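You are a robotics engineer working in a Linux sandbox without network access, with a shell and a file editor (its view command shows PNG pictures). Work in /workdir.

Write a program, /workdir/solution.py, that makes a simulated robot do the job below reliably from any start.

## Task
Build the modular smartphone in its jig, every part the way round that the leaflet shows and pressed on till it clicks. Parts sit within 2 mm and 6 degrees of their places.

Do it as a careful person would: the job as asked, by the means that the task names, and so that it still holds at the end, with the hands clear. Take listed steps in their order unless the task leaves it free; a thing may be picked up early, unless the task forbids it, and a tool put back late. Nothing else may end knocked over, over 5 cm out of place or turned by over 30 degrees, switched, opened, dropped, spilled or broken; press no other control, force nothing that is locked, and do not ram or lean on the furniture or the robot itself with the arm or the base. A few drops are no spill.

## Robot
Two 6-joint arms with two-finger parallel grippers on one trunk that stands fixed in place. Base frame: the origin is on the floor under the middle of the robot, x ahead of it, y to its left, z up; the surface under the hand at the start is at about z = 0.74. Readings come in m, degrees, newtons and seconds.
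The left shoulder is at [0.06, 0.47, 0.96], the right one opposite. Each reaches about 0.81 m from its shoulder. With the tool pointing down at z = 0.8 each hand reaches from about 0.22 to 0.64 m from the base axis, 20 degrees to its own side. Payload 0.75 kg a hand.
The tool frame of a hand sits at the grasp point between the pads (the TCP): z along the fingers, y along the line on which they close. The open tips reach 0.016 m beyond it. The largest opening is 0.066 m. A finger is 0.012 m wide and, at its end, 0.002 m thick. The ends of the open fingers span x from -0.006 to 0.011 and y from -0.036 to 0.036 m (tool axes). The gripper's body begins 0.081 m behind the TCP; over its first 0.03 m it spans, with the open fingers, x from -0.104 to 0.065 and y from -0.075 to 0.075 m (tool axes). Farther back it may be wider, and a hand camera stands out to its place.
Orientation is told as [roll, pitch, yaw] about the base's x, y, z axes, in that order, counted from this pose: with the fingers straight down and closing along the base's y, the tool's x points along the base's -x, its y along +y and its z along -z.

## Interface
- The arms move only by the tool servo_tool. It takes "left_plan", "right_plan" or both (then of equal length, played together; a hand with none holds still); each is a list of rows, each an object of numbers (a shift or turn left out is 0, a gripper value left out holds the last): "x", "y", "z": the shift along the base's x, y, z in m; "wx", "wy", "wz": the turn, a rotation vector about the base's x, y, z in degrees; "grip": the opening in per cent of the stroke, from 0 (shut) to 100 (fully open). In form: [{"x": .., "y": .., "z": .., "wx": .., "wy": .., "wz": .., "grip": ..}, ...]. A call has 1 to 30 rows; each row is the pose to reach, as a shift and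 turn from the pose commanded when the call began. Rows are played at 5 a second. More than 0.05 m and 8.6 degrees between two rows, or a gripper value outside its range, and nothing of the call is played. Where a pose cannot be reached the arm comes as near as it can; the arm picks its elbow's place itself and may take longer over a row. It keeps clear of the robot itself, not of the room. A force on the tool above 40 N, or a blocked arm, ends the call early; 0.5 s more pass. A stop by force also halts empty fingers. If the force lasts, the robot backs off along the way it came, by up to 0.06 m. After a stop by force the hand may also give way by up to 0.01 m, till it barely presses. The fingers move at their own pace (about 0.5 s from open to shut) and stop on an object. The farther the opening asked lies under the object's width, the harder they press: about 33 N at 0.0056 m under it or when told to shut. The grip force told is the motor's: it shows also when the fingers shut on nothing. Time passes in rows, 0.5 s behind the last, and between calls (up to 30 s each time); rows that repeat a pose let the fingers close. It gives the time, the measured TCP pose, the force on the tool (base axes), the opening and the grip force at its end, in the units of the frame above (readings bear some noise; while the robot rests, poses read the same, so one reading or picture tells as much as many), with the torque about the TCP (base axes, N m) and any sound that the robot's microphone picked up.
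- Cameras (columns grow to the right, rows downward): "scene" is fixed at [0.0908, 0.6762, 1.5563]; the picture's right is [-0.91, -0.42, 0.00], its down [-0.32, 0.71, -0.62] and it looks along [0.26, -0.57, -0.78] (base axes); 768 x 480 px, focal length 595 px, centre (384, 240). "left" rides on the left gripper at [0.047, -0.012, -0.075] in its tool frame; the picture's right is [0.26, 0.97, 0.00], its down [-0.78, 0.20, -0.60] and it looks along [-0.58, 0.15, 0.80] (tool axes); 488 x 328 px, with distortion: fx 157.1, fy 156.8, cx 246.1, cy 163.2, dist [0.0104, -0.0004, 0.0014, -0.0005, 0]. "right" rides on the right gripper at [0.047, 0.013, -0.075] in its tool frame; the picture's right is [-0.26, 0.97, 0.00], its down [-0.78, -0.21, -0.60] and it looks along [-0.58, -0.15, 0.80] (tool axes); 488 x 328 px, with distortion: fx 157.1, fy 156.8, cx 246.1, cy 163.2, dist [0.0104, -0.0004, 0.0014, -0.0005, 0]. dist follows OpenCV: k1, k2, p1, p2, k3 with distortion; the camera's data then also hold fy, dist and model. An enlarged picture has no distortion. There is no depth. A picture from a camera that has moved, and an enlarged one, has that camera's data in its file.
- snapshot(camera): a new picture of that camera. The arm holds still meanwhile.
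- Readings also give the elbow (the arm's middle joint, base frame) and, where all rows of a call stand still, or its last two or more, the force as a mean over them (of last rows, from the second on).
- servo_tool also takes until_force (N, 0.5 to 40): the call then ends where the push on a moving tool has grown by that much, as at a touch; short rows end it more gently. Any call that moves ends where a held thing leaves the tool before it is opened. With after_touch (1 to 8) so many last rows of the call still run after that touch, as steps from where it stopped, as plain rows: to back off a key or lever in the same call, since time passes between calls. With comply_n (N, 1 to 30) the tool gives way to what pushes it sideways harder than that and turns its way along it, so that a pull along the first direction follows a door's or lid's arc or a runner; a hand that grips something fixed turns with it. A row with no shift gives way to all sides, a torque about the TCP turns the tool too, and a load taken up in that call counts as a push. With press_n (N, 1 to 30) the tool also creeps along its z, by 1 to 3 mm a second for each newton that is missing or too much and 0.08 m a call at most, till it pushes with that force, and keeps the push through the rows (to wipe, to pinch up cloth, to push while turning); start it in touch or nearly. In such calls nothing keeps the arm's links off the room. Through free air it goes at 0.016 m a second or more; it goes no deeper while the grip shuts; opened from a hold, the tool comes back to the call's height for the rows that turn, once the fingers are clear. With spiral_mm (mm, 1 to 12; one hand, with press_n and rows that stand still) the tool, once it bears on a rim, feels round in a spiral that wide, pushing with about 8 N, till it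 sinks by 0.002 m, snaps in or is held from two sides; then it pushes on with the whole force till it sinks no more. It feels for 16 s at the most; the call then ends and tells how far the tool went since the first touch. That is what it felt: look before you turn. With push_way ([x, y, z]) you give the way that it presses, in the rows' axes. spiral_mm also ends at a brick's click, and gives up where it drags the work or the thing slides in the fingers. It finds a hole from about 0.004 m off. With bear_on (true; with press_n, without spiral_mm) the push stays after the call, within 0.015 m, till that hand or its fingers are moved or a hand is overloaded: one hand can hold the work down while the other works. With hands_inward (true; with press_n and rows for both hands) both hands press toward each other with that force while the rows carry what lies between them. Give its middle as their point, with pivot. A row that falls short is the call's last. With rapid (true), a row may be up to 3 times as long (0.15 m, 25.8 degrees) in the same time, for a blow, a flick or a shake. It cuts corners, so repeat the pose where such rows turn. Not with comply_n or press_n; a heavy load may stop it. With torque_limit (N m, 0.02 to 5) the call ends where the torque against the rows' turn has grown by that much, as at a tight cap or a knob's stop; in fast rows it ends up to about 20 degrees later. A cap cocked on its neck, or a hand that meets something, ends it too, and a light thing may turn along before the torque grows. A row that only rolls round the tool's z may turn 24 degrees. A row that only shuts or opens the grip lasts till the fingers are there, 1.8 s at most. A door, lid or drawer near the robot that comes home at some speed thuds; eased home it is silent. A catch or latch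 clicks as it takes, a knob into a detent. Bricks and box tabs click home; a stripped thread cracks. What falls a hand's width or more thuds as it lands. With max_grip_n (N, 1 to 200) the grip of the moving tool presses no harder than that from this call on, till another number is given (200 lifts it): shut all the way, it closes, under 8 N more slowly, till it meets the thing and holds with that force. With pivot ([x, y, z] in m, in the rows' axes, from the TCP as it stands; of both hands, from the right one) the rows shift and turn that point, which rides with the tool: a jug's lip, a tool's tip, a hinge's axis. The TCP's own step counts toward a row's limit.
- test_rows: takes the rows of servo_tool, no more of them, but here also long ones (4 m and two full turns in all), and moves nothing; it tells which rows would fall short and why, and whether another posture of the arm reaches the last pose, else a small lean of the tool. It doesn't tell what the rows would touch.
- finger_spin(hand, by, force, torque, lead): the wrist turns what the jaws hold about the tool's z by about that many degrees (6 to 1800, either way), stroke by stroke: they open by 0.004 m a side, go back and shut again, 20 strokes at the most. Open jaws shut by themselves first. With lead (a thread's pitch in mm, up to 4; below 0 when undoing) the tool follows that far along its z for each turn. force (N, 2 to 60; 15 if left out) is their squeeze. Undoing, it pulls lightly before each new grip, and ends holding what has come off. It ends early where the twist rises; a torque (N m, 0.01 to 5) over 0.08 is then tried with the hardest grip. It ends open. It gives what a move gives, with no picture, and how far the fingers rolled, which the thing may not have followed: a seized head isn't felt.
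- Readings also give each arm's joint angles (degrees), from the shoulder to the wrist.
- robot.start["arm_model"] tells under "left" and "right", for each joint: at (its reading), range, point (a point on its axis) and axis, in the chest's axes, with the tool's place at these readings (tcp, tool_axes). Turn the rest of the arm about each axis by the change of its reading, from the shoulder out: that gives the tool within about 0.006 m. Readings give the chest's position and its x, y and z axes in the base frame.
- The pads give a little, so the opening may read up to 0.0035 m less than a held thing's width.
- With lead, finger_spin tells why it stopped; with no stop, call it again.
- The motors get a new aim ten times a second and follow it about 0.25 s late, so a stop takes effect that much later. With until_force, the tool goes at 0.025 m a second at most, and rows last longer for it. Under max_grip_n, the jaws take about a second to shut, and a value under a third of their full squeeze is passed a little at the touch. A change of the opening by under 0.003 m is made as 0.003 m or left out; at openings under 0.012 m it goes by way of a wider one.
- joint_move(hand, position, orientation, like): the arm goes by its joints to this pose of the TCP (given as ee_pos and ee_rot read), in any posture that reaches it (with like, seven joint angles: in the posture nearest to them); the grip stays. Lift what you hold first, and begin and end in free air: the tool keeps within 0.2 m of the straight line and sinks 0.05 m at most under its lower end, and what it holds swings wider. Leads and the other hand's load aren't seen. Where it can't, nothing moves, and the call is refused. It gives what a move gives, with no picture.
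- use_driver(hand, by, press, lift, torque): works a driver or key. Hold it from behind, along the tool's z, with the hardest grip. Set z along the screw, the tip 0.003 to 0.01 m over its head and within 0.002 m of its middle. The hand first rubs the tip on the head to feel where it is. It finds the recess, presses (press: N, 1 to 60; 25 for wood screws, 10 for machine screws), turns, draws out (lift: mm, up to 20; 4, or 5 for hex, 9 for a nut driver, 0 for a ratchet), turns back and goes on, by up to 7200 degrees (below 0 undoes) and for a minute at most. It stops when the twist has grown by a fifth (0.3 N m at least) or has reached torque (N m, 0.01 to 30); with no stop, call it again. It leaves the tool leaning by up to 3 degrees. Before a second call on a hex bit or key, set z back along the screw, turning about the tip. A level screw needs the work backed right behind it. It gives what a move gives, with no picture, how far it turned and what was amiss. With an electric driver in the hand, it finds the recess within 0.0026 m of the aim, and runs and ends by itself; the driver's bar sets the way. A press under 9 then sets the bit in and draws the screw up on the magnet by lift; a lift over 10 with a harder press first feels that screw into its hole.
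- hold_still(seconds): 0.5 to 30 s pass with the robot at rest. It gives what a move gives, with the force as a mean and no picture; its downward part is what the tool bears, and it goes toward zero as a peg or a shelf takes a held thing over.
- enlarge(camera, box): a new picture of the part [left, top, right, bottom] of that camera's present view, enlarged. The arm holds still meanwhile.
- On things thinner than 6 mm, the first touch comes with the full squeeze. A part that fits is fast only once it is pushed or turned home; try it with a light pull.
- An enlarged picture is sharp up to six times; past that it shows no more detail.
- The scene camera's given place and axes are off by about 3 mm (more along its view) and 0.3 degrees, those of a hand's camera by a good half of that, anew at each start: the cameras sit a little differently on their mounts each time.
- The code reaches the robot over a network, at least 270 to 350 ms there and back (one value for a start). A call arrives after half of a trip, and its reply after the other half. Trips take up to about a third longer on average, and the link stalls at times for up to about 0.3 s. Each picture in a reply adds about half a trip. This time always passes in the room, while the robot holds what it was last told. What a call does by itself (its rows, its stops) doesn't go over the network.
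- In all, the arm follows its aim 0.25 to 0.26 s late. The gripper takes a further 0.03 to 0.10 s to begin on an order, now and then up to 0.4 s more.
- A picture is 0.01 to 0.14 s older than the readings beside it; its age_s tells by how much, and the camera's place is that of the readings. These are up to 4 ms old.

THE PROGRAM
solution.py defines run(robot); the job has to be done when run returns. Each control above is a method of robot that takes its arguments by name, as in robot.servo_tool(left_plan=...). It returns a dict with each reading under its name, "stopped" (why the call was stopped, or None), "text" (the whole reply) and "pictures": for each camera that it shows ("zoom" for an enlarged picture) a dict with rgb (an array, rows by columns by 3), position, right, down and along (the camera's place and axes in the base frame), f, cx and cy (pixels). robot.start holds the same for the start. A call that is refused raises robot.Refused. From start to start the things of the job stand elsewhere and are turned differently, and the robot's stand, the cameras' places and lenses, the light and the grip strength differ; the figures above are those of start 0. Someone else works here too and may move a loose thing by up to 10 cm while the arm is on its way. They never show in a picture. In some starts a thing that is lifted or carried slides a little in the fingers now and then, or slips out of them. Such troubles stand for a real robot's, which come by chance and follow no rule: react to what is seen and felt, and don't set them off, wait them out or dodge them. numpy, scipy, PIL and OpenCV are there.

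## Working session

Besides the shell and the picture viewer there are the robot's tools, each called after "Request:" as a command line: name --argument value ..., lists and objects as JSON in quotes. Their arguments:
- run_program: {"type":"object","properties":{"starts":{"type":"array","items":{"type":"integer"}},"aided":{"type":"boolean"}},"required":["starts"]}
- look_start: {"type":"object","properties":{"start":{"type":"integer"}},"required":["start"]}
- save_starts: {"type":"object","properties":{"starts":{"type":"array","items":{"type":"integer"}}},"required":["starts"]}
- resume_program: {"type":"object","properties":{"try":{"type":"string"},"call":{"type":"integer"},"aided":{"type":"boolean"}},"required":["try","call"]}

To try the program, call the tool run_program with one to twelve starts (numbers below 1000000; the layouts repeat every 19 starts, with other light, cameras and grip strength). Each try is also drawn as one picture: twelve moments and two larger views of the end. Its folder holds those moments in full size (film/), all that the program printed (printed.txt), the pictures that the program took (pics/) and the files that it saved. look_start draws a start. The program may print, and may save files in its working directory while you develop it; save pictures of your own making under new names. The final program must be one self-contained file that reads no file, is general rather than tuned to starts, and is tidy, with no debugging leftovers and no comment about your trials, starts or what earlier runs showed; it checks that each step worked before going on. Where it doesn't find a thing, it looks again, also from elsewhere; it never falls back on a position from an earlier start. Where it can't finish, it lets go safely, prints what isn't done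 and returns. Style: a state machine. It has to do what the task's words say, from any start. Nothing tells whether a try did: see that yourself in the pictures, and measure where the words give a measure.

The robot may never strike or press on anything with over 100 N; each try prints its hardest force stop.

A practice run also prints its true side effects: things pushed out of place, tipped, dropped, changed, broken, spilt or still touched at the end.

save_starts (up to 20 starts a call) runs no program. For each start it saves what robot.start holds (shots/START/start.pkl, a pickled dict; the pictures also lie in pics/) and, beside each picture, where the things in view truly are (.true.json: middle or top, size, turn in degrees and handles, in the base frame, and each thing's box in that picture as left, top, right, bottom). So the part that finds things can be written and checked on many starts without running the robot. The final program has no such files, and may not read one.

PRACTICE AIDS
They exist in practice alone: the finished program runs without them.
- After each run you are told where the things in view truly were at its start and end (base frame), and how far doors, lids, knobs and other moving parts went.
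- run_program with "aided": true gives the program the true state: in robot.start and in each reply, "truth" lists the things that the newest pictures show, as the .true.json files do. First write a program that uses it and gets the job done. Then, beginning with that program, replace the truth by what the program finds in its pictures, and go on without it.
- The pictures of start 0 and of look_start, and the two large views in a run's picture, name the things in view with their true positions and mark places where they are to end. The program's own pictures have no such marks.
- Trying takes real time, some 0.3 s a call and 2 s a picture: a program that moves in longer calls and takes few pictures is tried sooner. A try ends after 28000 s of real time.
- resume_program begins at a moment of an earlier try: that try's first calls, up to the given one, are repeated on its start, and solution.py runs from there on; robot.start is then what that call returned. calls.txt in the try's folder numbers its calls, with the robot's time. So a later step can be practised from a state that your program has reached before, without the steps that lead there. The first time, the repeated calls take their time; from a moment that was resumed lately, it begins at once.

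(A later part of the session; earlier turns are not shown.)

View /workdir/tmp/a.png

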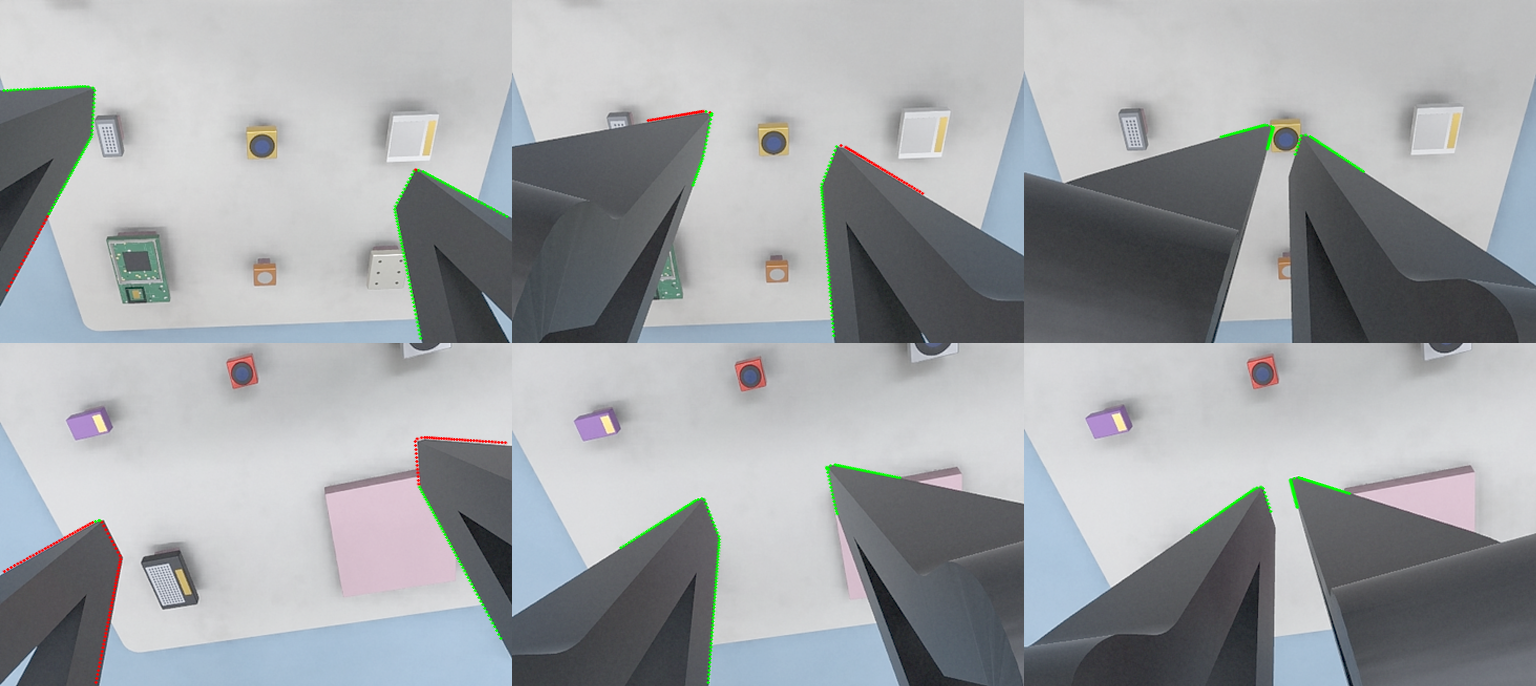

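View /workdir/tmp/b.png

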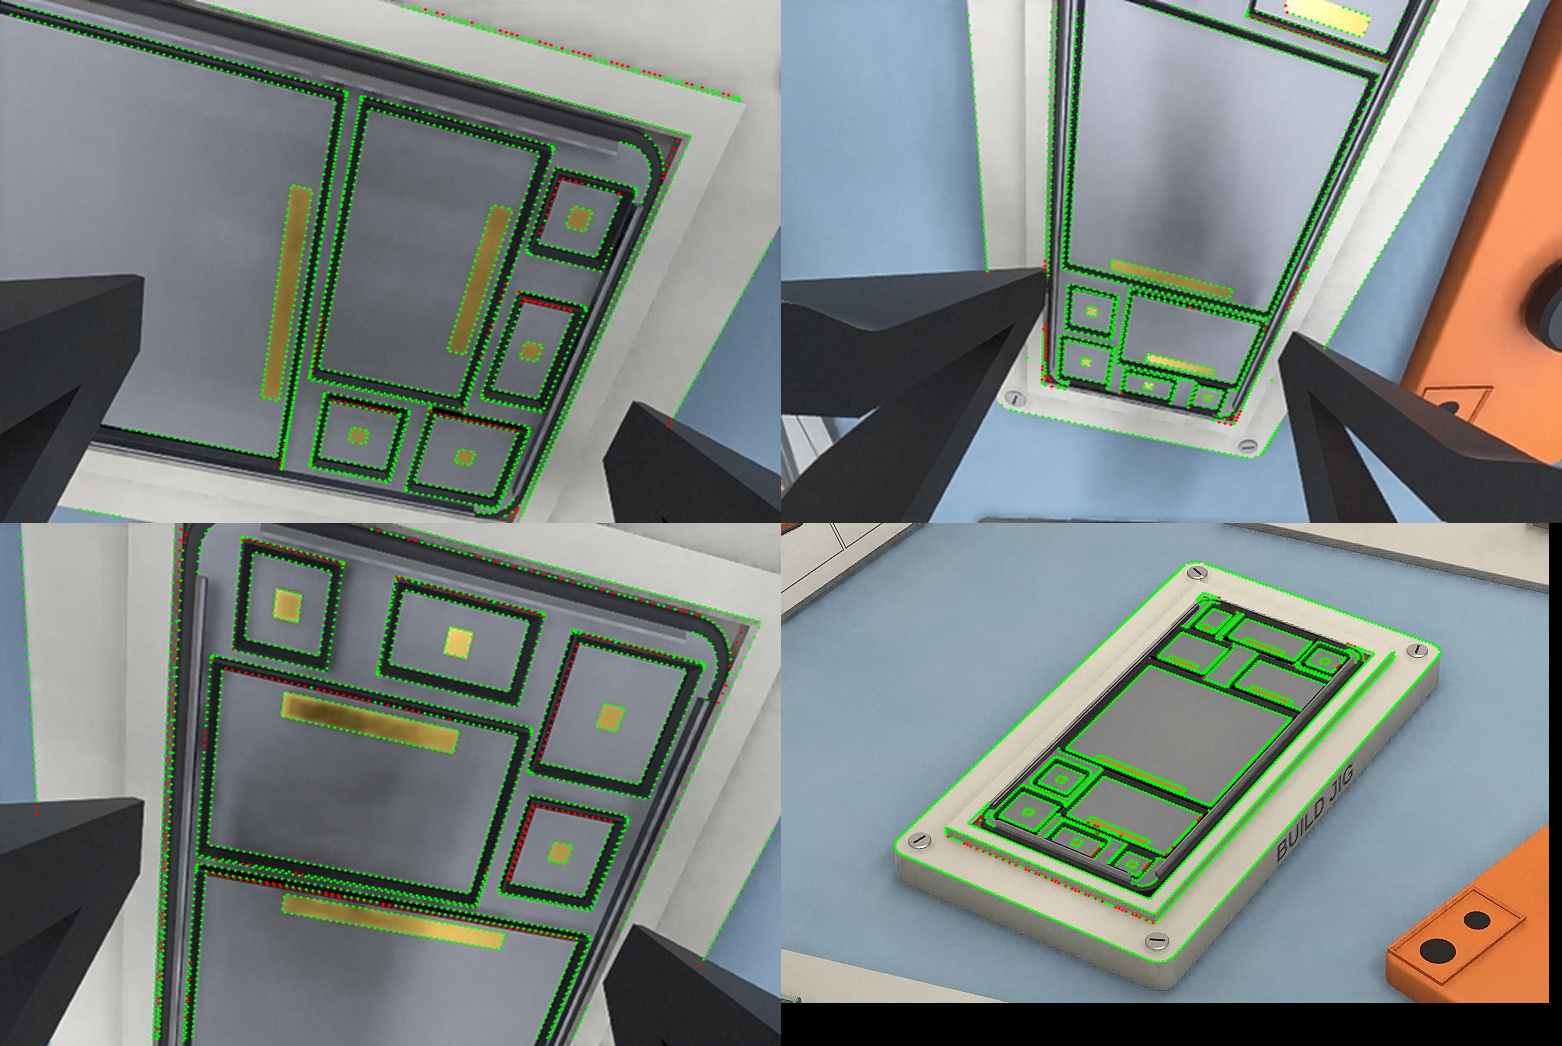

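```bash
cd /workdir; ls -la . dev tmp runs; cat dev/p0_head.py
```

```text
.:
total 40
drwxr-xr-x  8 agent agent 4096 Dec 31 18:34 .
drwxr-xr-x 22 root  root  4096 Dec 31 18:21 ..
drwxr-xr-x  3 agent agent 4096 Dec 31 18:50 dev
drwxr-xr-x  2 agent agent 4096 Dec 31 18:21 pics
drwxr-xr-x  8 agent agent 4096 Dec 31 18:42 runs
drwxr-xr-x 21 agent agent 4096 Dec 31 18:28 shots
-rw-r--r--  1 agent agent 1638 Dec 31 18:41 solution.py
drwxr-xr-x  3 agent agent 4096 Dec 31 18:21 start0
drwxr-xr-x  2 agent agent 4096 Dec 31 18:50 tmp

dev:
total 88
drwxr-xr-x 3 agent agent  4096 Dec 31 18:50 .
drwxr-xr-x 8 agent agent  4096 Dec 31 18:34 ..
drwxr-xr-x 2 agent agent  4096 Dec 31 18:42 __pycache__
-rw-r--r-- 1 agent agent   785 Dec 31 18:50 build.py
-rw-r--r-- 1 agent agent  2953 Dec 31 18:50 calib.py
-rw-r--r-- 1 agent agent  1897 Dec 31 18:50 p0_head.py
-rw-r--r-- 1 agent agent 10928 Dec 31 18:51 p1_models.tpl
-rw-r--r-- 1 agent agent 12363 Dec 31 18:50 p2_vision.py
-rw-r--r-- 1 agent agent 23826 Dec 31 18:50 sol.py
-rw-r--r-- 1 agent agent  1489 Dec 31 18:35 u.py
-rw-r--r-- 1 agent agent  1988 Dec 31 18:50 v.py
-rw-r--r-- 1 agent agent  2661 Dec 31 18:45 x.py

runs:
total 32
drwxr-xr-x 8 agent agent 4096 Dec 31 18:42 .
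drwxr-xr-x 8 agent agent 4096 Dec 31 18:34 ..
drwxr-xr-x 3 agent agent 4096 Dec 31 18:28 002_start1
drwxr-xr-x 4 agent agent 4096 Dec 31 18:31 003_start16
drwxr-xr-x 4 agent agent 4096 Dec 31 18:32 004_start16
drwxr-xr-x 4 agent agent 4096 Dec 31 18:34 005_start14
drwxr-xr-x 4 agent agent 4096 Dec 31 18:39 006_start3
drwxr-xr-x 4 agent agent 4096 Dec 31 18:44 007_start3

tmp:
total 21420
drwxr-xr-x 2 agent agent    4096 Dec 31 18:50 .
drwxr-xr-x 8 agent agent    4096 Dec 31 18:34 ..
-rw-r--r-- 1 agent agent 1112299 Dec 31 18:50 a.png
-rw-r--r-- 1 agent agent 2029217 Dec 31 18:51 b.png
-rw-r--r-- 1 agent agent 1318133 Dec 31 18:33 c.png
-rw-r--r-- 1 agent agent     860 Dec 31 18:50 c1.py
-rw-r--r-- 1 agent agent    1539 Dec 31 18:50 c2.py
-rw-r--r-- 1 agent agent     376 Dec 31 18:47 f.py
-rw-r--r-- 1 agent agent    1388 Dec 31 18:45 k.py
-rw-r--r-- 1 agent agent     979 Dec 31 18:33 leaf.py
-rw-r--r-- 1 agent agent 7338065 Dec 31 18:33 leaflet.png
-rw-r--r-- 1 agent agent 1991744 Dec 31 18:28 m0.png
-rw-r--r-- 1 agent agent 2137010 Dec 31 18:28 m1.png
-rw-r--r-- 1 agent agent 2058464 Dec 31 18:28 m2.png
-rw-r--r-- 1 agent agent 2176353 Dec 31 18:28 m3.png
-rw-r--r-- 1 agent agent 1700617 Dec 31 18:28 m4.png
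-rw-r--r-- 1 agent agent     546 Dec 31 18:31 mo.py
-rw-r--r-- 1 agent agent     588 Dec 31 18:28 mont.py
-rw-r--r-- 1 agent agent     251 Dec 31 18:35 r.py
-rw-r--r-- 1 agent agent     833 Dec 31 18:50 t1.py
-rw-r--r-- 1 agent agent     798 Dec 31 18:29 tr.py
-rw-r--r-- 1 agent agent     977 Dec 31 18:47 tr2.py
"""Builds the modular smartphone in its jig.

The things of the job are described as small solid models. Their edges are
fitted to the pictures, which tells where a hand truly is, where a part lies and
how it sits in the fingers. A state machine takes the parts in the leaflet's
order: find, pick, set into the pocket, press till it clicks, check.

Lengths are in mm, poses are 4 x 4 matrices in the base frame.
"""
import copy
import itertools

import cv2
import numpy as np
from scipy.spatial import ConvexHull
from scipy.spatial.transform import Rotation

UP = np.array([0.0, 0.0, 1.0])


# ---------------------------------------------------------------- geometry

def pose(at=(0, 0, 0), turn=None):
    matrix = np.eye(4)
    matrix[:3, 3] = at
    if turn is not None:
        matrix[:3, :3] = turn
    return matrix


def about(axis, degrees):
    """The turn about the x, y or z axis."""
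    return Rotation.from_euler(axis, degrees, degrees=True).as_matrix()


def flat(x, y, z, yaw=0.0):
    return pose((x, y, z), about("z", yaw))


def inverse(matrix):
    return pose(-matrix[:3, :3].T @ matrix[:3, 3], matrix[:3, :3].T)


def apply(matrix, points):
    return np.asarray(points, float) @ matrix[:3, :3].T + matrix[:3, 3]


def to_vector(matrix):
    """A pose as its shift and its rotation vector in degrees."""
    return np.r_[matrix[:3, 3], Rotation.from_matrix(matrix[:3, :3]).as_rotvec(degrees=True)]


def from_vector(vector):
    return pose(vector[:3], Rotation.from_rotvec(vector[3:], degrees=True).as_matrix())


def yaw_of(matrix):
    return np.degrees(np.arctan2(matrix[1, 0], matrix[0, 0]))


def tilt_of(matrix):
    return np.degrees(np.arccos(np.clip(matrix[2, 2], -1, 1)))


def wrap(degrees, period=360.0):
    return (degrees + period / 2) % period - period / 2


def unit(vectors):
    return vectors / (np.linalg.norm(vectors, axis=-1, keepdims=True) + 1e-12)
```

```bash
cd /workdir; cat dev/p1_models.tpl
```

```text
# ------------------------------------------------------------------ models

BLACK, SLATE, GREY, WHITE = (28, 28, 32), (70, 74, 84), (120, 122, 128), (200, 200, 205)
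STEEL, GOLD, NAVY, PINK = (165, 165, 168), (200, 155, 50), (25, 35, 85), (175, 130, 145)
CREAM, BOARD, BENCH, ORANGE = (190, 186, 170), (165, 163, 156), (100, 130, 155), (200, 95, 40)


class Solid:
    """A convex solid between two rings of corners. A shiny one may look light or dark;
    of a vague one only the bulk is known, so it hides things but its edges aren't used."""

    def __init__(self, low, high, colour, shiny=False, vague=False):
        self.corners = np.vstack([low, high]).astype(float)
        self.colour, self.shiny, self.vague = np.array(colour, float), shiny, vague
        self.planes = np.unique(ConvexHull(self.corners).equations.round(5), axis=0)
        n = len(low)
        edges = [(n + i, n + (i + 1) % n) for i in range(n)]
        if np.linalg.norm(self.corners[0] - self.corners[n]) > 0.35:
            edges += [(i, (i + 1) % n) for i in range(n)]
            edges += [(i, n + i) for i in range(n) if n == 4]
        self.edges = np.array(edges)


def ring(x, y, length, width, z, radius=0.0):
    """The corners of a rectangle, rounded by radius."""
    arc = np.radians(np.linspace(0, 90, 4 if radius < 3 else 8) if radius else [45])
    points = [(x + sx * (length / 2 - radius) + radius * np.cos(a + k * np.pi / 2),
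               y + sy * (width / 2 - radius) + radius * np.sin(a + k * np.pi / 2), z)
              for k, (sx, sy) in enumerate([(1, 1), (-1, 1), (-1, -1), (1, -1)]) for a in arc]
    return np.array(points)


def block(x, y, length, width, bottom, top, colour, radius=0.0, **looks):
    return Solid(ring(x, y, length, width, bottom, radius), ring(x, y, length, width, top, radius), colour, **looks)


def disc(x, y, diameter, bottom, top, colour, **looks):
    angles = np.linspace(0, 2 * np.pi, 32 if diameter > 8 else 16, endpoint=False)
    rim = np.c_[x + diameter / 2 * np.cos(angles), y + diameter / 2 * np.sin(angles), np.zeros(len(angles))]
    return Solid(rim + bottom * UP, rim + top * UP, colour, **looks)


def fence(x, y, length, width, bottom, top, colour, play=<play=0.26>, wall=<wall=1.23>, crest=<crest=0.3>, **looks):
    """The four bevelled walls of a pocket for a part of that length and width."""
    def corners(out, z):
        return ring(x, y, length + 2 * out, width + 2 * out, z)
    foot = corners(play, bottom), corners(play + wall, bottom)
    head = corners(play + wall - crest, top), corners(play + wall, top)
    return [Solid(*[[inner[i], inner[i - 1], outer[i - 1], outer[i]] for inner, outer in (foot, head)], colour, **looks)
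            for i in range(4)]


def camera_module(size, height, colour, lens, glass, top):
    return [block(0, 0, size, size, 0, height, colour, shiny=colour == STEEL),
            disc(0, 0, lens, height, top, BLACK), disc(0, 0, glass, top, top + 0.05, NAVY)]


def plug_socket(x, y, z):
    return fence(x, y, <sockx=6.6>, <socky=7>, z, z + <sockh=1.6>, BLACK) + [block(x, y, 3, 5, z, z + <sockpad=0.3>, GOLD)]


def contact(x, length, z, width=3.0):
    return block(x, 0, width, length, z, z + 0.1, GOLD)


# Each part has its origin in the middle of its underside, and the phone's axes: x along the
# phone away from its cameras, y across it toward the rear cameras.
SHAPES = {
    "battery": [block(0, 0, 56, 60, 0, <bath=5.4>, (42, 42, 48)),
                block(<bandx=-24.5>, 0, <bandl=6.5>, <bandw=59>, <bath>, <bath> + 0.1, (190, 160, 40)),
                block(<barx=-4>, <bary=-18>, <barl=24>, <barw=9>, <bath>, <bath> + 0.1, WHITE)],
    "logic board": [block(0, 0, 24, 40, 0, <logh=3>, (35, 85, 58)),
                    block(<chipx=0>, <chipy=-7>, <chipl=12>, <chipl>, <logh>, <logh> + <chiph=0.3>, BLACK),
                    *fence(<shx=0>, <shy=-7>, 18, 22, <logh>, <logh> + <shfh=1.6>, STEEL, shiny=True),
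                    *plug_socket(<lsx=4.5>, <lsy=14>, <logh>)],
    "silver camera": camera_module(15, <silh=6>, STEEL, <sill=12.4>, <silg=7.2>, <silt=6.8>),
    "gold camera": camera_module(12, <golh=5.4>, (185, 145, 45), <goll=10>, <golg=5.8>, <golt=6.2>),
    "earpiece": [block(0, 0, 8, 16, 0, <earh=5>, SLATE), block(0, 0, <earl=5.4>, <earw=12>, <earh>, <earh> + 0.1, (135, 142, 155))],
    "red camera": camera_module(9, <redh=5>, (160, 35, 30), <redl=7.4>, <redg=4.3>, <redt=5.8>),
    "chip shield": [block(0, 0, 18, 22, 0, <shih=4>, STEEL, shiny=True),
                    *[disc(x, y, <shid=1.4>, <shih>, <shih> + 0.05, BLACK) for x in (-<shix=5>, <shix>) for y in (-<shiy=7>, 0, <shiy>)]],
    "vibration module": [block(0, 0, 11, 11, 0, <vibh=4.2>, (170, 95, 45)), disc(0, 0, <vibd=7>, <vibh>, <vibh> + 0.1, STEEL)],
    "headphone module": [block(0, 0, 14, 8, 0, <heah=5.4>, (110, 55, 150)), contact(<heax=-5>, <heal=6>, <heah>)],
    "socket board": [block(0, 0, 14, 28, 0, <soch=3>, (45, 75, 150)),
                     block(<usbx=3.5>, <usby=-7>, <usbl=7>, <usbw=8.6>, <soch>, <usbh=6>, STEEL, 1.0, shiny=True),
                     *plug_socket(<ssx=-3.5>, <ssy=4>, <soch>)],
    "card reader": [block(0, 0, 18, 20, 0, <carh=4>, WHITE), contact(<carx=-7>, <carl=15>, <carh>),
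                    block(<cplx=2>, 0, <cpll=12.6>, <cplw=15>, <carh>, <carh> + 0.1, STEEL, shiny=True)],
    "speaker": [block(0, 0, 18, 28, 0, <speh=5.4>, BLACK), contact(<spex=-7>, <spel=14>, <speh>),
                block(<grix=2>, 0, <gril=11>, <griw=22>, <speh>, <speh> + 0.1, (135, 142, 155))],
    "flex strip": [block(0, 0, <flexl=100>, <flexw=7>, <flexz=3>, <flexz> + 0.3, (175, 105, 35)),
                   block(0, 0, <stil=22>, <flexw>, <flexz>, <stih=6>, SLATE),
                   *[block(x, 0, <plul=6.6>, <pluw=7>, 0, <flexz>, BLACK) for x in (-<plux=50.2>, <plux>)],
                   *[block(x, 0, <plul>, <pluw>, <flexz>, <pluh=3.8>, STEEL, shiny=True) for x in (-<plux>, <plux>)]],
    "back shell": [block(0, 0, 152, 72, 0, <sheh=11>, ORANGE, <sher=7>),
                   disc(<knox=6>, 0, <knod=34>, <knob=17>, <knot=22>, BLACK), disc(<knox>, 0, 24, <sheh>, <knob>, BLACK, vague=True),
                   disc(-62, 22, <hol1=12>, <sheh>, <sheh> + 0.05, (55, 55, 55)), disc(-42, 22, <hol2=9>, <sheh>, <sheh> + 0.05, (55, 55, 55))],
    "lens bezel": [block(0, 0, 40, 20, 0, <bezh=3.6>, BLACK, <bezr=1>),
                   *[disc(x, 0, d, <bezh>, <bezh> + 0.2, WHITE) for x, d in ((-10, <bez1=15>), (10, <bez2=10>))],
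                   *[disc(x, 0, d, <bezh>, <bezh> + 0.3, NAVY) for x, d in ((-10, <bez3=12.4>), (10, <bez4=7.4>))]],
}
SIZES = {name: solids[0].corners.max(0) * (2, 2, 1) for name, solids in SHAPES.items()}

# The middles of the pockets in the frame, whose origin is the middle of its floor.
POCKETS = {
    "battery": (0, 0), "logic board": (<p1x=-45>, <p1y=-10.01>), "silver camera": (<p2x=-62.03>, <p2y=22.05>), "gold camera": (<p3x=-42.02>, <p3y=22.04>),
    "earpiece": (<p4x=-66.52>, <p4y=-1>), "red camera": (<p5x=-66>, <p5y=-23.02>), "vibration module": (<p6x=62.98>, <p6y=-24.03>),
    "headphone module": (<p7x=62.49>, <p7y=24.05>), "socket board": (<p8x=63.5>, <p8y=0.03>), "card reader": (<p9x=41.99>, <p9y=20.55>), "speaker": (<pax=41.99>, <pay=-16.99>),
}
FLOOR_HEIGHT = <floorh=17>


def jig_shape():
    plate, rim = <jigz=-4.55>, <rimz=-0.43>
    solids = [block(0, 0, <jigl=195.71>, <jigw=111.81>, -FLOOR_HEIGHT, plate, CREAM, <jigr=5.99>),
              block(0, 0, <nestl=154.07>, <nestw=74.09>, plate, plate + 0.1, (85, 82, 72)),
              *fence(0, 0, <nestl>, <nestw>, plate, rim, CREAM, 0, <rimw=5.32>, <rimw>),
              block(0, 0, 152, 72, plate, <frz=-0.1>, BLACK, <frr=7.32>), block(0, 0, <flol=148.08>, <flow=68.19>, -0.3, 0, GREY, <flor=5.1>)]
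    for side in (-1, 1):
        solids += [block(0, side * <lipy=33.6>, <lipl=134>, <lipt=1.2>, 0, <liph=3>, SLATE, vague=True),
                   block(side * <lipx=73.6>, 0, <lipt>, <lipw=54>, 0, <liph>, SLATE, vague=True)]
        solids += [disc(side * 90, y, 8, plate, plate + <scrh=1>, STEEL, vague=True) for y in (-48, 48)]
    for name, (x, y) in POCKETS.items():
        length, width, _ = SIZES[name]
        solids += fence(x, y, length, width, 0, <wallh=2.14>, BLACK)
        if name in ("silver camera", "gold camera", "earpiece", "red camera", "vibration module"):
            solids.append(block(x, y, <padw=3.09>, <padw>, 0, 0.1, GOLD))
        else:
            solids.append(block(x - length / 2 + <padin=2.5>, y, <padw>, <padf=0.6> * width, 0, 0.1, GOLD))
    return solids


# Where the parts are laid out on the posts of the two boards.
BOARDS = {
    "left board": {"logic board": (60, 65), "socket board": (65, -70), "gold camera": (0, 0), "earpiece": (60, -5),
                   "card reader": (-60, 0), "vibration module": (0, 70), "chip shield": (-60, 70), "lens bezel": (-35, -70)},
    "right board": {"silver camera": (-60, -15), "red camera": (0, -15), "speaker": (55, 65),
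                    "headphone module": (60, -10), "flex strip": (0, -78)},
}
BOARD_TOP, POST_TOP = <boardh=4>, 12.0


def board_shape(name):
    solids = [block(0, 0, 200, 230, 0, BOARD_TOP, BOARD, <boardr=8>)]
    for part, (x, y) in BOARDS[name].items():
        length, width, _ = SIZES[part]
        posts = [(x - 50, y, 8, 16), (x + 50, y, 8, 16)] if part == "flex strip" else [(x, y, length - 4, width - 4)]
        solids += [block(*post, BOARD_TOP, POST_TOP, PINK, vague=True) for post in posts]
    if name == "right board":
        solids.append(block(<pinkx=-45>, <pinky=65>, <pinkl=50>, <pinkw=54>, BOARD_TOP, POST_TOP, PINK))
    return solids


SHAPES["jig"] = jig_shape()
SHAPES.update({name: board_shape(name) for name in BOARDS})

# The fingertips' straight ends, in the tool's axes.
TIP_X, TIP_Z, TIP_WIDTH = <tipx=2.5>, 16.0, <tipw=10.04>


def finger_shape(side):
    """A finger whose inner face lies in the plane y = 0, and that stands out to one side."""
    def section(z, back, front, inner, outer, back_outer, front_outer):
        return [(back, side * inner, z), (front, side * inner, z), (front_outer, side * outer, z), (back_outer, side * outer, z)]
    back, front = TIP_X - TIP_WIDTH / 2, TIP_X + TIP_WIDTH / 2
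    end = section(TIP_Z, back, front, <fi0=-0.08>, <fo0=1.53>, back, front)
    root = section(-30, <fb1=-16.98>, <ff1=14.63>, <fi1=4.25>, <fo1=21.96>, <fb1>, <ff2=17.84>)
    return [Solid(root, end, BLACK),
            Solid(section(-75, -24, 36, 0, 40, -24, 36), section(-27, -11, 24, 0, 30, -11, 24), BLACK, vague=True)]


FINGERS = {side: finger_shape(side) for side in (-1, 1)}


class Body:
    def __init__(self, name, at, solids=None):
        self.name, self.pose, self.solids = name, at, solids or SHAPES[name]

    def moved(self, at):
        return Body(self.name, at, self.solids)


def fingers(tool, opening):
    return [Body("finger", tool @ pose((0, side * opening / 2, 0)), FINGERS[side]) for side in (-1, 1)]
```

```bash
cd /workdir; cat dev/p2_vision.py
```

```text
# ------------------------------------------------------------------ vision

class Picture:
    """A picture without distortion, and the pose of the camera that took it."""

    def __init__(self, data):
        self.rgb = data["rgb"].astype(np.float32)
        self.size = np.array(self.rgb.shape[1::-1])
        self.f, self.centre = data["f"], np.array([data["cx"], data["cy"]]) - 0.5
        axes = Rotation.from_matrix(np.array([data["right"], data["down"], data["along"]]).T)
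        self.pose = pose(1000 * np.array(data["position"]), axes.as_matrix())

    def moved(self, at):
        other = copy.copy(self)
        other.pose = at
        return other

    def project(self, points):
        """The pixels of points, and their depths."""
        local = apply(inverse(self.pose), points)
        return self.centre + self.f * local[..., :2] / np.maximum(local[..., 2:], 1.0), local[..., 2]

    def rays(self, pixels):
        return np.c_[(pixels - self.centre) / self.f, np.ones(len(pixels))] @ self.pose[:3, :3].T

    def shows(self, points, margin=3):
        pixels, depth = self.project(points)
        return (depth > 15) & np.all((pixels > margin) & (pixels < self.size - 1 - margin), axis=-1)

    def colours(self, pixels):
        pixels = pixels.astype(np.float32)
        return cv2.remap(self.rgb, pixels[..., 0], pixels[..., 1], cv2.INTER_CUBIC, borderMode=cv2.BORDER_REPLICATE)


class Cast:
    """What the models say a camera sees at some pixels."""

    def __init__(self, picture, pixels, bodies):
        count = len(pixels)
        self.depth, self.body = np.full(count, np.inf), np.full(count, -1)
        self.colour = np.tile(np.array(BENCH, float), (count, 1))
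        self.shiny, self.vague = np.zeros(count, bool), np.zeros(count, bool)
        rays, (us, vs) = picture.rays(pixels), pixels.T.copy()
        for number, body in enumerate(bodies):
            to_camera = inverse(picture.pose) @ body.pose
            eye, local_rays = inverse(to_camera)[:3, 3], rays @ body.pose[:3, :3]
            for solid in body.solids:
                corners = apply(to_camera, solid.corners)
                if corners[:, 2].max() < 1:
                    continue
                outline = picture.centre + picture.f * corners[:, :2] / np.maximum(corners[:, 2:], 0.01)
                low, high = outline.min(0), outline.max(0)
                near = np.flatnonzero((us >= low[0]) & (us <= high[0]) & (vs >= low[1]) & (vs <= high[1]))
                if len(near):
                    self.meet(solid, number, body.pose[2, :3], eye, local_rays[near], near)

    def meet(self, solid, number, up, eye, rays, near):
        slope = solid.planes[:, :3] @ rays.T + 1e-12
        reach = -(solid.planes[:, :3] @ eye + solid.planes[:, 3])[:, None] / slope
        entries = np.where(slope < 0, reach, -np.inf)
        enter, leave = entries.max(0), np.where(slope > 0, reach, np.inf).min(0)
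        hit = (enter < leave) & (enter > 0) & (enter < self.depth[near])
        light = 0.7 + 0.3 * np.maximum(solid.planes[:, :3] @ up, 0)
        index = near[hit]
        self.depth[index], self.body[index] = enter[hit], number
        self.colour[index] = solid.colour * light[entries[:, hit].argmax(0), None]
        self.shiny[index], self.vague[index] = solid.shiny, solid.vague


class Edges:
    """Points on the visible edges of some bodies, with the change of colour across each."""

    def __init__(self, picture, bodies, others, spacing=4.0):
        starts, ends, owner = [], [], []
        for number, body in enumerate(bodies):
            for solid in body.solids:
                if not solid.vague:
                    corners = apply(body.pose, solid.corners)
                    starts.append(corners[solid.edges[:, 0]])
                    ends.append(corners[solid.edges[:, 1]])
                    owner.append(np.full(len(solid.edges), number))
        starts, ends, owner = np.vstack(starts), np.vstack(ends), np.concatenate(owner)
        depth = np.maximum(picture.project((starts + ends) / 2)[1], 80)
        lengths = np.linalg.norm(ends - starts, axis=1) * picture.f / depth / spacing
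        counts = (lengths + np.arange(len(lengths)) * 0.618 % 1).astype(int)
        edge = np.repeat(np.arange(len(counts)), counts)
        share = (np.arange(len(edge)) - (np.cumsum(counts) - counts)[edge] + 0.5) / counts[edge]
        points = starts[edge] + share[:, None] * (ends - starts)[edge]
        inside = picture.shows(points)
        edge, share, points = edge[inside], share[inside], points[inside]
        pixels, depth = picture.project(points)
        along = unit(picture.project(points + 0.1 * unit((ends - starts)[edge]))[0] - pixels)
        normals = along[:, ::-1] * (1, -1)
        seen = Cast(picture, np.vstack([pixels + step * normals for step in (0, -1.2, 1.2)]), bodies + others)
        colour, body = seen.colour.reshape(3, -1, 3), seen.body.reshape(3, -1)
        contrast = colour[2] - colour[1]
        keep = ((seen.depth[:len(points)] > depth - 0.08) & ~seen.vague.reshape(3, -1).any(0)
                & (np.linalg.norm(contrast, axis=1) > 0.36 * (colour[1:].mean((0, 2)) + 40))
                & np.any(body[1:] == owner[edge], axis=0))
        shiny = seen.shiny.reshape(3, -1)[1:]
        self.either_way = (shiny.any(0) & (np.where(shiny[..., None], 999, colour[1:]).min((0, 2)) > 65))[keep]
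        self.points, self.normals, self.contrast = points[keep], normals[keep], unit(contrast[keep])
        self.owner, self.edge, self.share = owner[edge][keep], edge[keep], share[keep]

    def find(self, picture, points, reach):
        """How far along its normal the picture shows each point's edge, and how clearly (0 to 1)."""
        steps = np.arange(-np.ceil(reach) - 2, np.ceil(reach) + 2.1)
        lines = picture.project(points)[0][:, None] + steps[:, None] * self.normals[:, None]
        along = self.normals[:, None, ::-1] * (1, -1)
        profile = sum(picture.colours(lines + k * along) for k in (-1, 0, 1)) / 3
        change = (profile[:, 2:] - profile[:, :-2]) / (profile.mean((1, 2), keepdims=True) + 40)
        total = np.linalg.norm(change, axis=2)
        wanted = np.einsum("nsc,nc->ns", change, self.contrast)
        score = np.where(self.either_way[:, None], 0.7 * total, wanted - 0.4 * np.sqrt(np.maximum(total ** 2 - wanted ** 2, 0)))
        before, middle, after = score[:, :-2], score[:, 1:-1], score[:, 2:]
        clear = np.where((middle > before) & (middle >= after), np.clip((middle - 0.04) / 0.16, 0, 1), 0)
        best = np.argmax(clear * np.sqrt(np.abs(middle)) * np.exp(-(steps[2:-2] / reach) ** 2), axis=1)
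        rows = np.arange(len(best))
        a, b, c = before[rows, best], middle[rows, best], after[rows, best]
        return steps[2:-2][best] + np.clip((c - a) / (2 * (2 * b - a - c) + 1e-9), -0.5, 0.5), clear[rows, best]

    def slopes(self, picture, points, frame):
        """The motion of each point along its normal, in pixels, per mm and degree that frame moves."""
        local = apply(inverse(picture.pose), points)
        gradient = np.c_[self.normals, -np.sum(self.normals * local[:, :2], axis=1) / local[:, 2]] * picture.f / local[:, 2:]
        gradient = gradient @ picture.pose[:3, :3].T @ frame[:3, :3]
        return np.c_[gradient, np.radians(np.cross(apply(inverse(frame), points), gradient))]


class Fit:
    """Moves bodies as one till their edges lie on those of the pictures.

    views holds (picture, bodies, others); the others stay and only hide things. doubt is how far the
    bodies may be off along and about the axes of frame. The outcome is the motion in the base frame,
    the share of the edges that were found (score), their number and the doubt that remains.
    """

    def __init__(self, views, frame, doubt, reaches=(6, 3, 2)):
        self.motion, self.score, self.count, self.doubt = np.eye(4), 0.0, 0, np.array(doubt, float)
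        self.found = {}
        prior, step = np.diag(1 / self.doubt ** 2), np.zeros(6)
        for reach in reaches:
            start = self.motion
            edges = [Edges(picture, [b.moved(start @ b.pose) for b in bodies], others) for picture, bodies, others in views]
            seen = [(view, e) for view, e in zip(views, edges) if len(e.points)]
            if sum(len(e.points) for _, e in seen) < 10:
                self.score = 0.0
                return
            for _ in range(3):
                offsets, clarity, slopes = [], [], []
                for (picture, _, _), e in seen:
                    points = apply(self.motion @ inverse(start), e.points)
                    offset, clear = e.find(picture, points, reach)
                    offsets.append(offset), clarity.append(clear), slopes.append(e.slopes(picture, points, self.motion @ frame))
                offsets, clarity, slopes = np.concatenate(offsets), np.concatenate(clarity), np.vstack(slopes)
                change = np.zeros(6)
                for width in (reach, 0.6 * reach, 0.4 * reach, 0.3 * reach):
                    weights = clarity / (1 + ((offsets - slopes @ change) / width) ** 2) ** 2
                    information = slopes.T @ (weights[:, None] * slopes) + prior
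                    change = np.linalg.solve(information, slopes.T @ (weights * offsets) - prior @ step)
                step = step + change
                self.motion = frame @ from_vector(step) @ inverse(frame)
        good = clarity * (np.abs(offsets - slopes @ change) < 1.0)
        self.score, self.count = good.mean(), len(good)
        self.doubt = np.sqrt(np.diag(np.linalg.inv(information)))
        names = np.concatenate([np.array([b.name for b in view[1]])[e.owner] for view, e in seen])
        self.found = {name: good[names == name].mean() for name in set(names) if np.sum(names == name) >= 10}


def outlines(image, valid):
    """The colour gradients of a top view, levelled so that weak and strong edges count alike."""
    smooth = cv2.GaussianBlur(np.log(np.maximum(image, 0).astype(np.float32) + 30), (0, 0), 1.0)
    gradient = np.dstack([cv2.Sobel(smooth, cv2.CV_32F, *way, scale=0.125) for way in ((1, 0), (0, 1))])
    gradient /= np.sqrt(np.sum(gradient ** 2, axis=2, keepdims=True) + 0.06 ** 2)
    return gradient * cv2.erode(valid.astype(np.uint8), np.ones((5, 5)))[..., None]


def search(picture, bodies, hiding, middle, span, yaws, grain, count=1):
    """Slides and turns bodies about middle, over a top view of the picture with grain mm to the
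    pixel. Returns the best (score, motion) pairs."""
    corners = np.vstack([apply(body.pose, solid.corners) for body in bodies for solid in body.solids])
    half = int(np.linalg.norm(corners[:, :2] - middle[:2], axis=1).max() / grain) + 5
    slide = int(span / grain)

    def grid(cells):
        xs, ys = np.meshgrid(*[np.arange(-cells, cells + 1) * grain] * 2)
        return middle + np.dstack([xs, ys, 0 * xs])

    ground = grid(half + slide)
    pixels, valid = picture.project(ground)[0], picture.shows(ground, 1)
    if hiding:
        valid[valid] = Cast(picture, pixels[valid], hiding).body < 0
    fine = grain * picture.f / picture.project(middle)[1]
    soft = copy.copy(picture)
    soft.rgb = cv2.GaussianBlur(picture.rgb, (0, 0), max(0.3, 0.35 * fine))
    view = outlines(soft.colours(pixels), valid)
    patch = picture.project(grid(half))[0].reshape(-1, 2)
    shape, hits, model, drawn_at = (2 * half + 1,) * 2, [], None, None
    for yaw in yaws:
        turn = pose(middle) @ flat(0, 0, 0, yaw) @ pose(-middle)
        if model is None or abs(yaw - drawn_at) > 20:
            drawn = Cast(picture, patch, [body.moved(turn @ body.pose) for body in bodies])
            model, drawn_at = drawn.colour.reshape(*shape, 3).astype(np.float32), yaw
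        turned = cv2.warpAffine(model, cv2.getRotationMatrix2D((half, half), drawn_at - yaw, 1), shape, borderValue=BENCH)
        template = outlines(turned, np.ones(shape, bool))
        match = sum(cv2.matchTemplate(view[..., k:k + 3], template[..., k:k + 3], cv2.TM_CCORR) for k in (0, 3))
        match /= np.sum(template ** 2)
        for _ in range(count):
            _, score, _, (u, v) = cv2.minMaxLoc(match)
            hits.append((score, pose(((u - slide) * grain, (v - slide) * grain, 0)) @ turn))
            cv2.circle(match, (u, v), max(3, half // 2), -1, -1)
    return sorted(hits, key=lambda hit: -hit[0])[:count]
```

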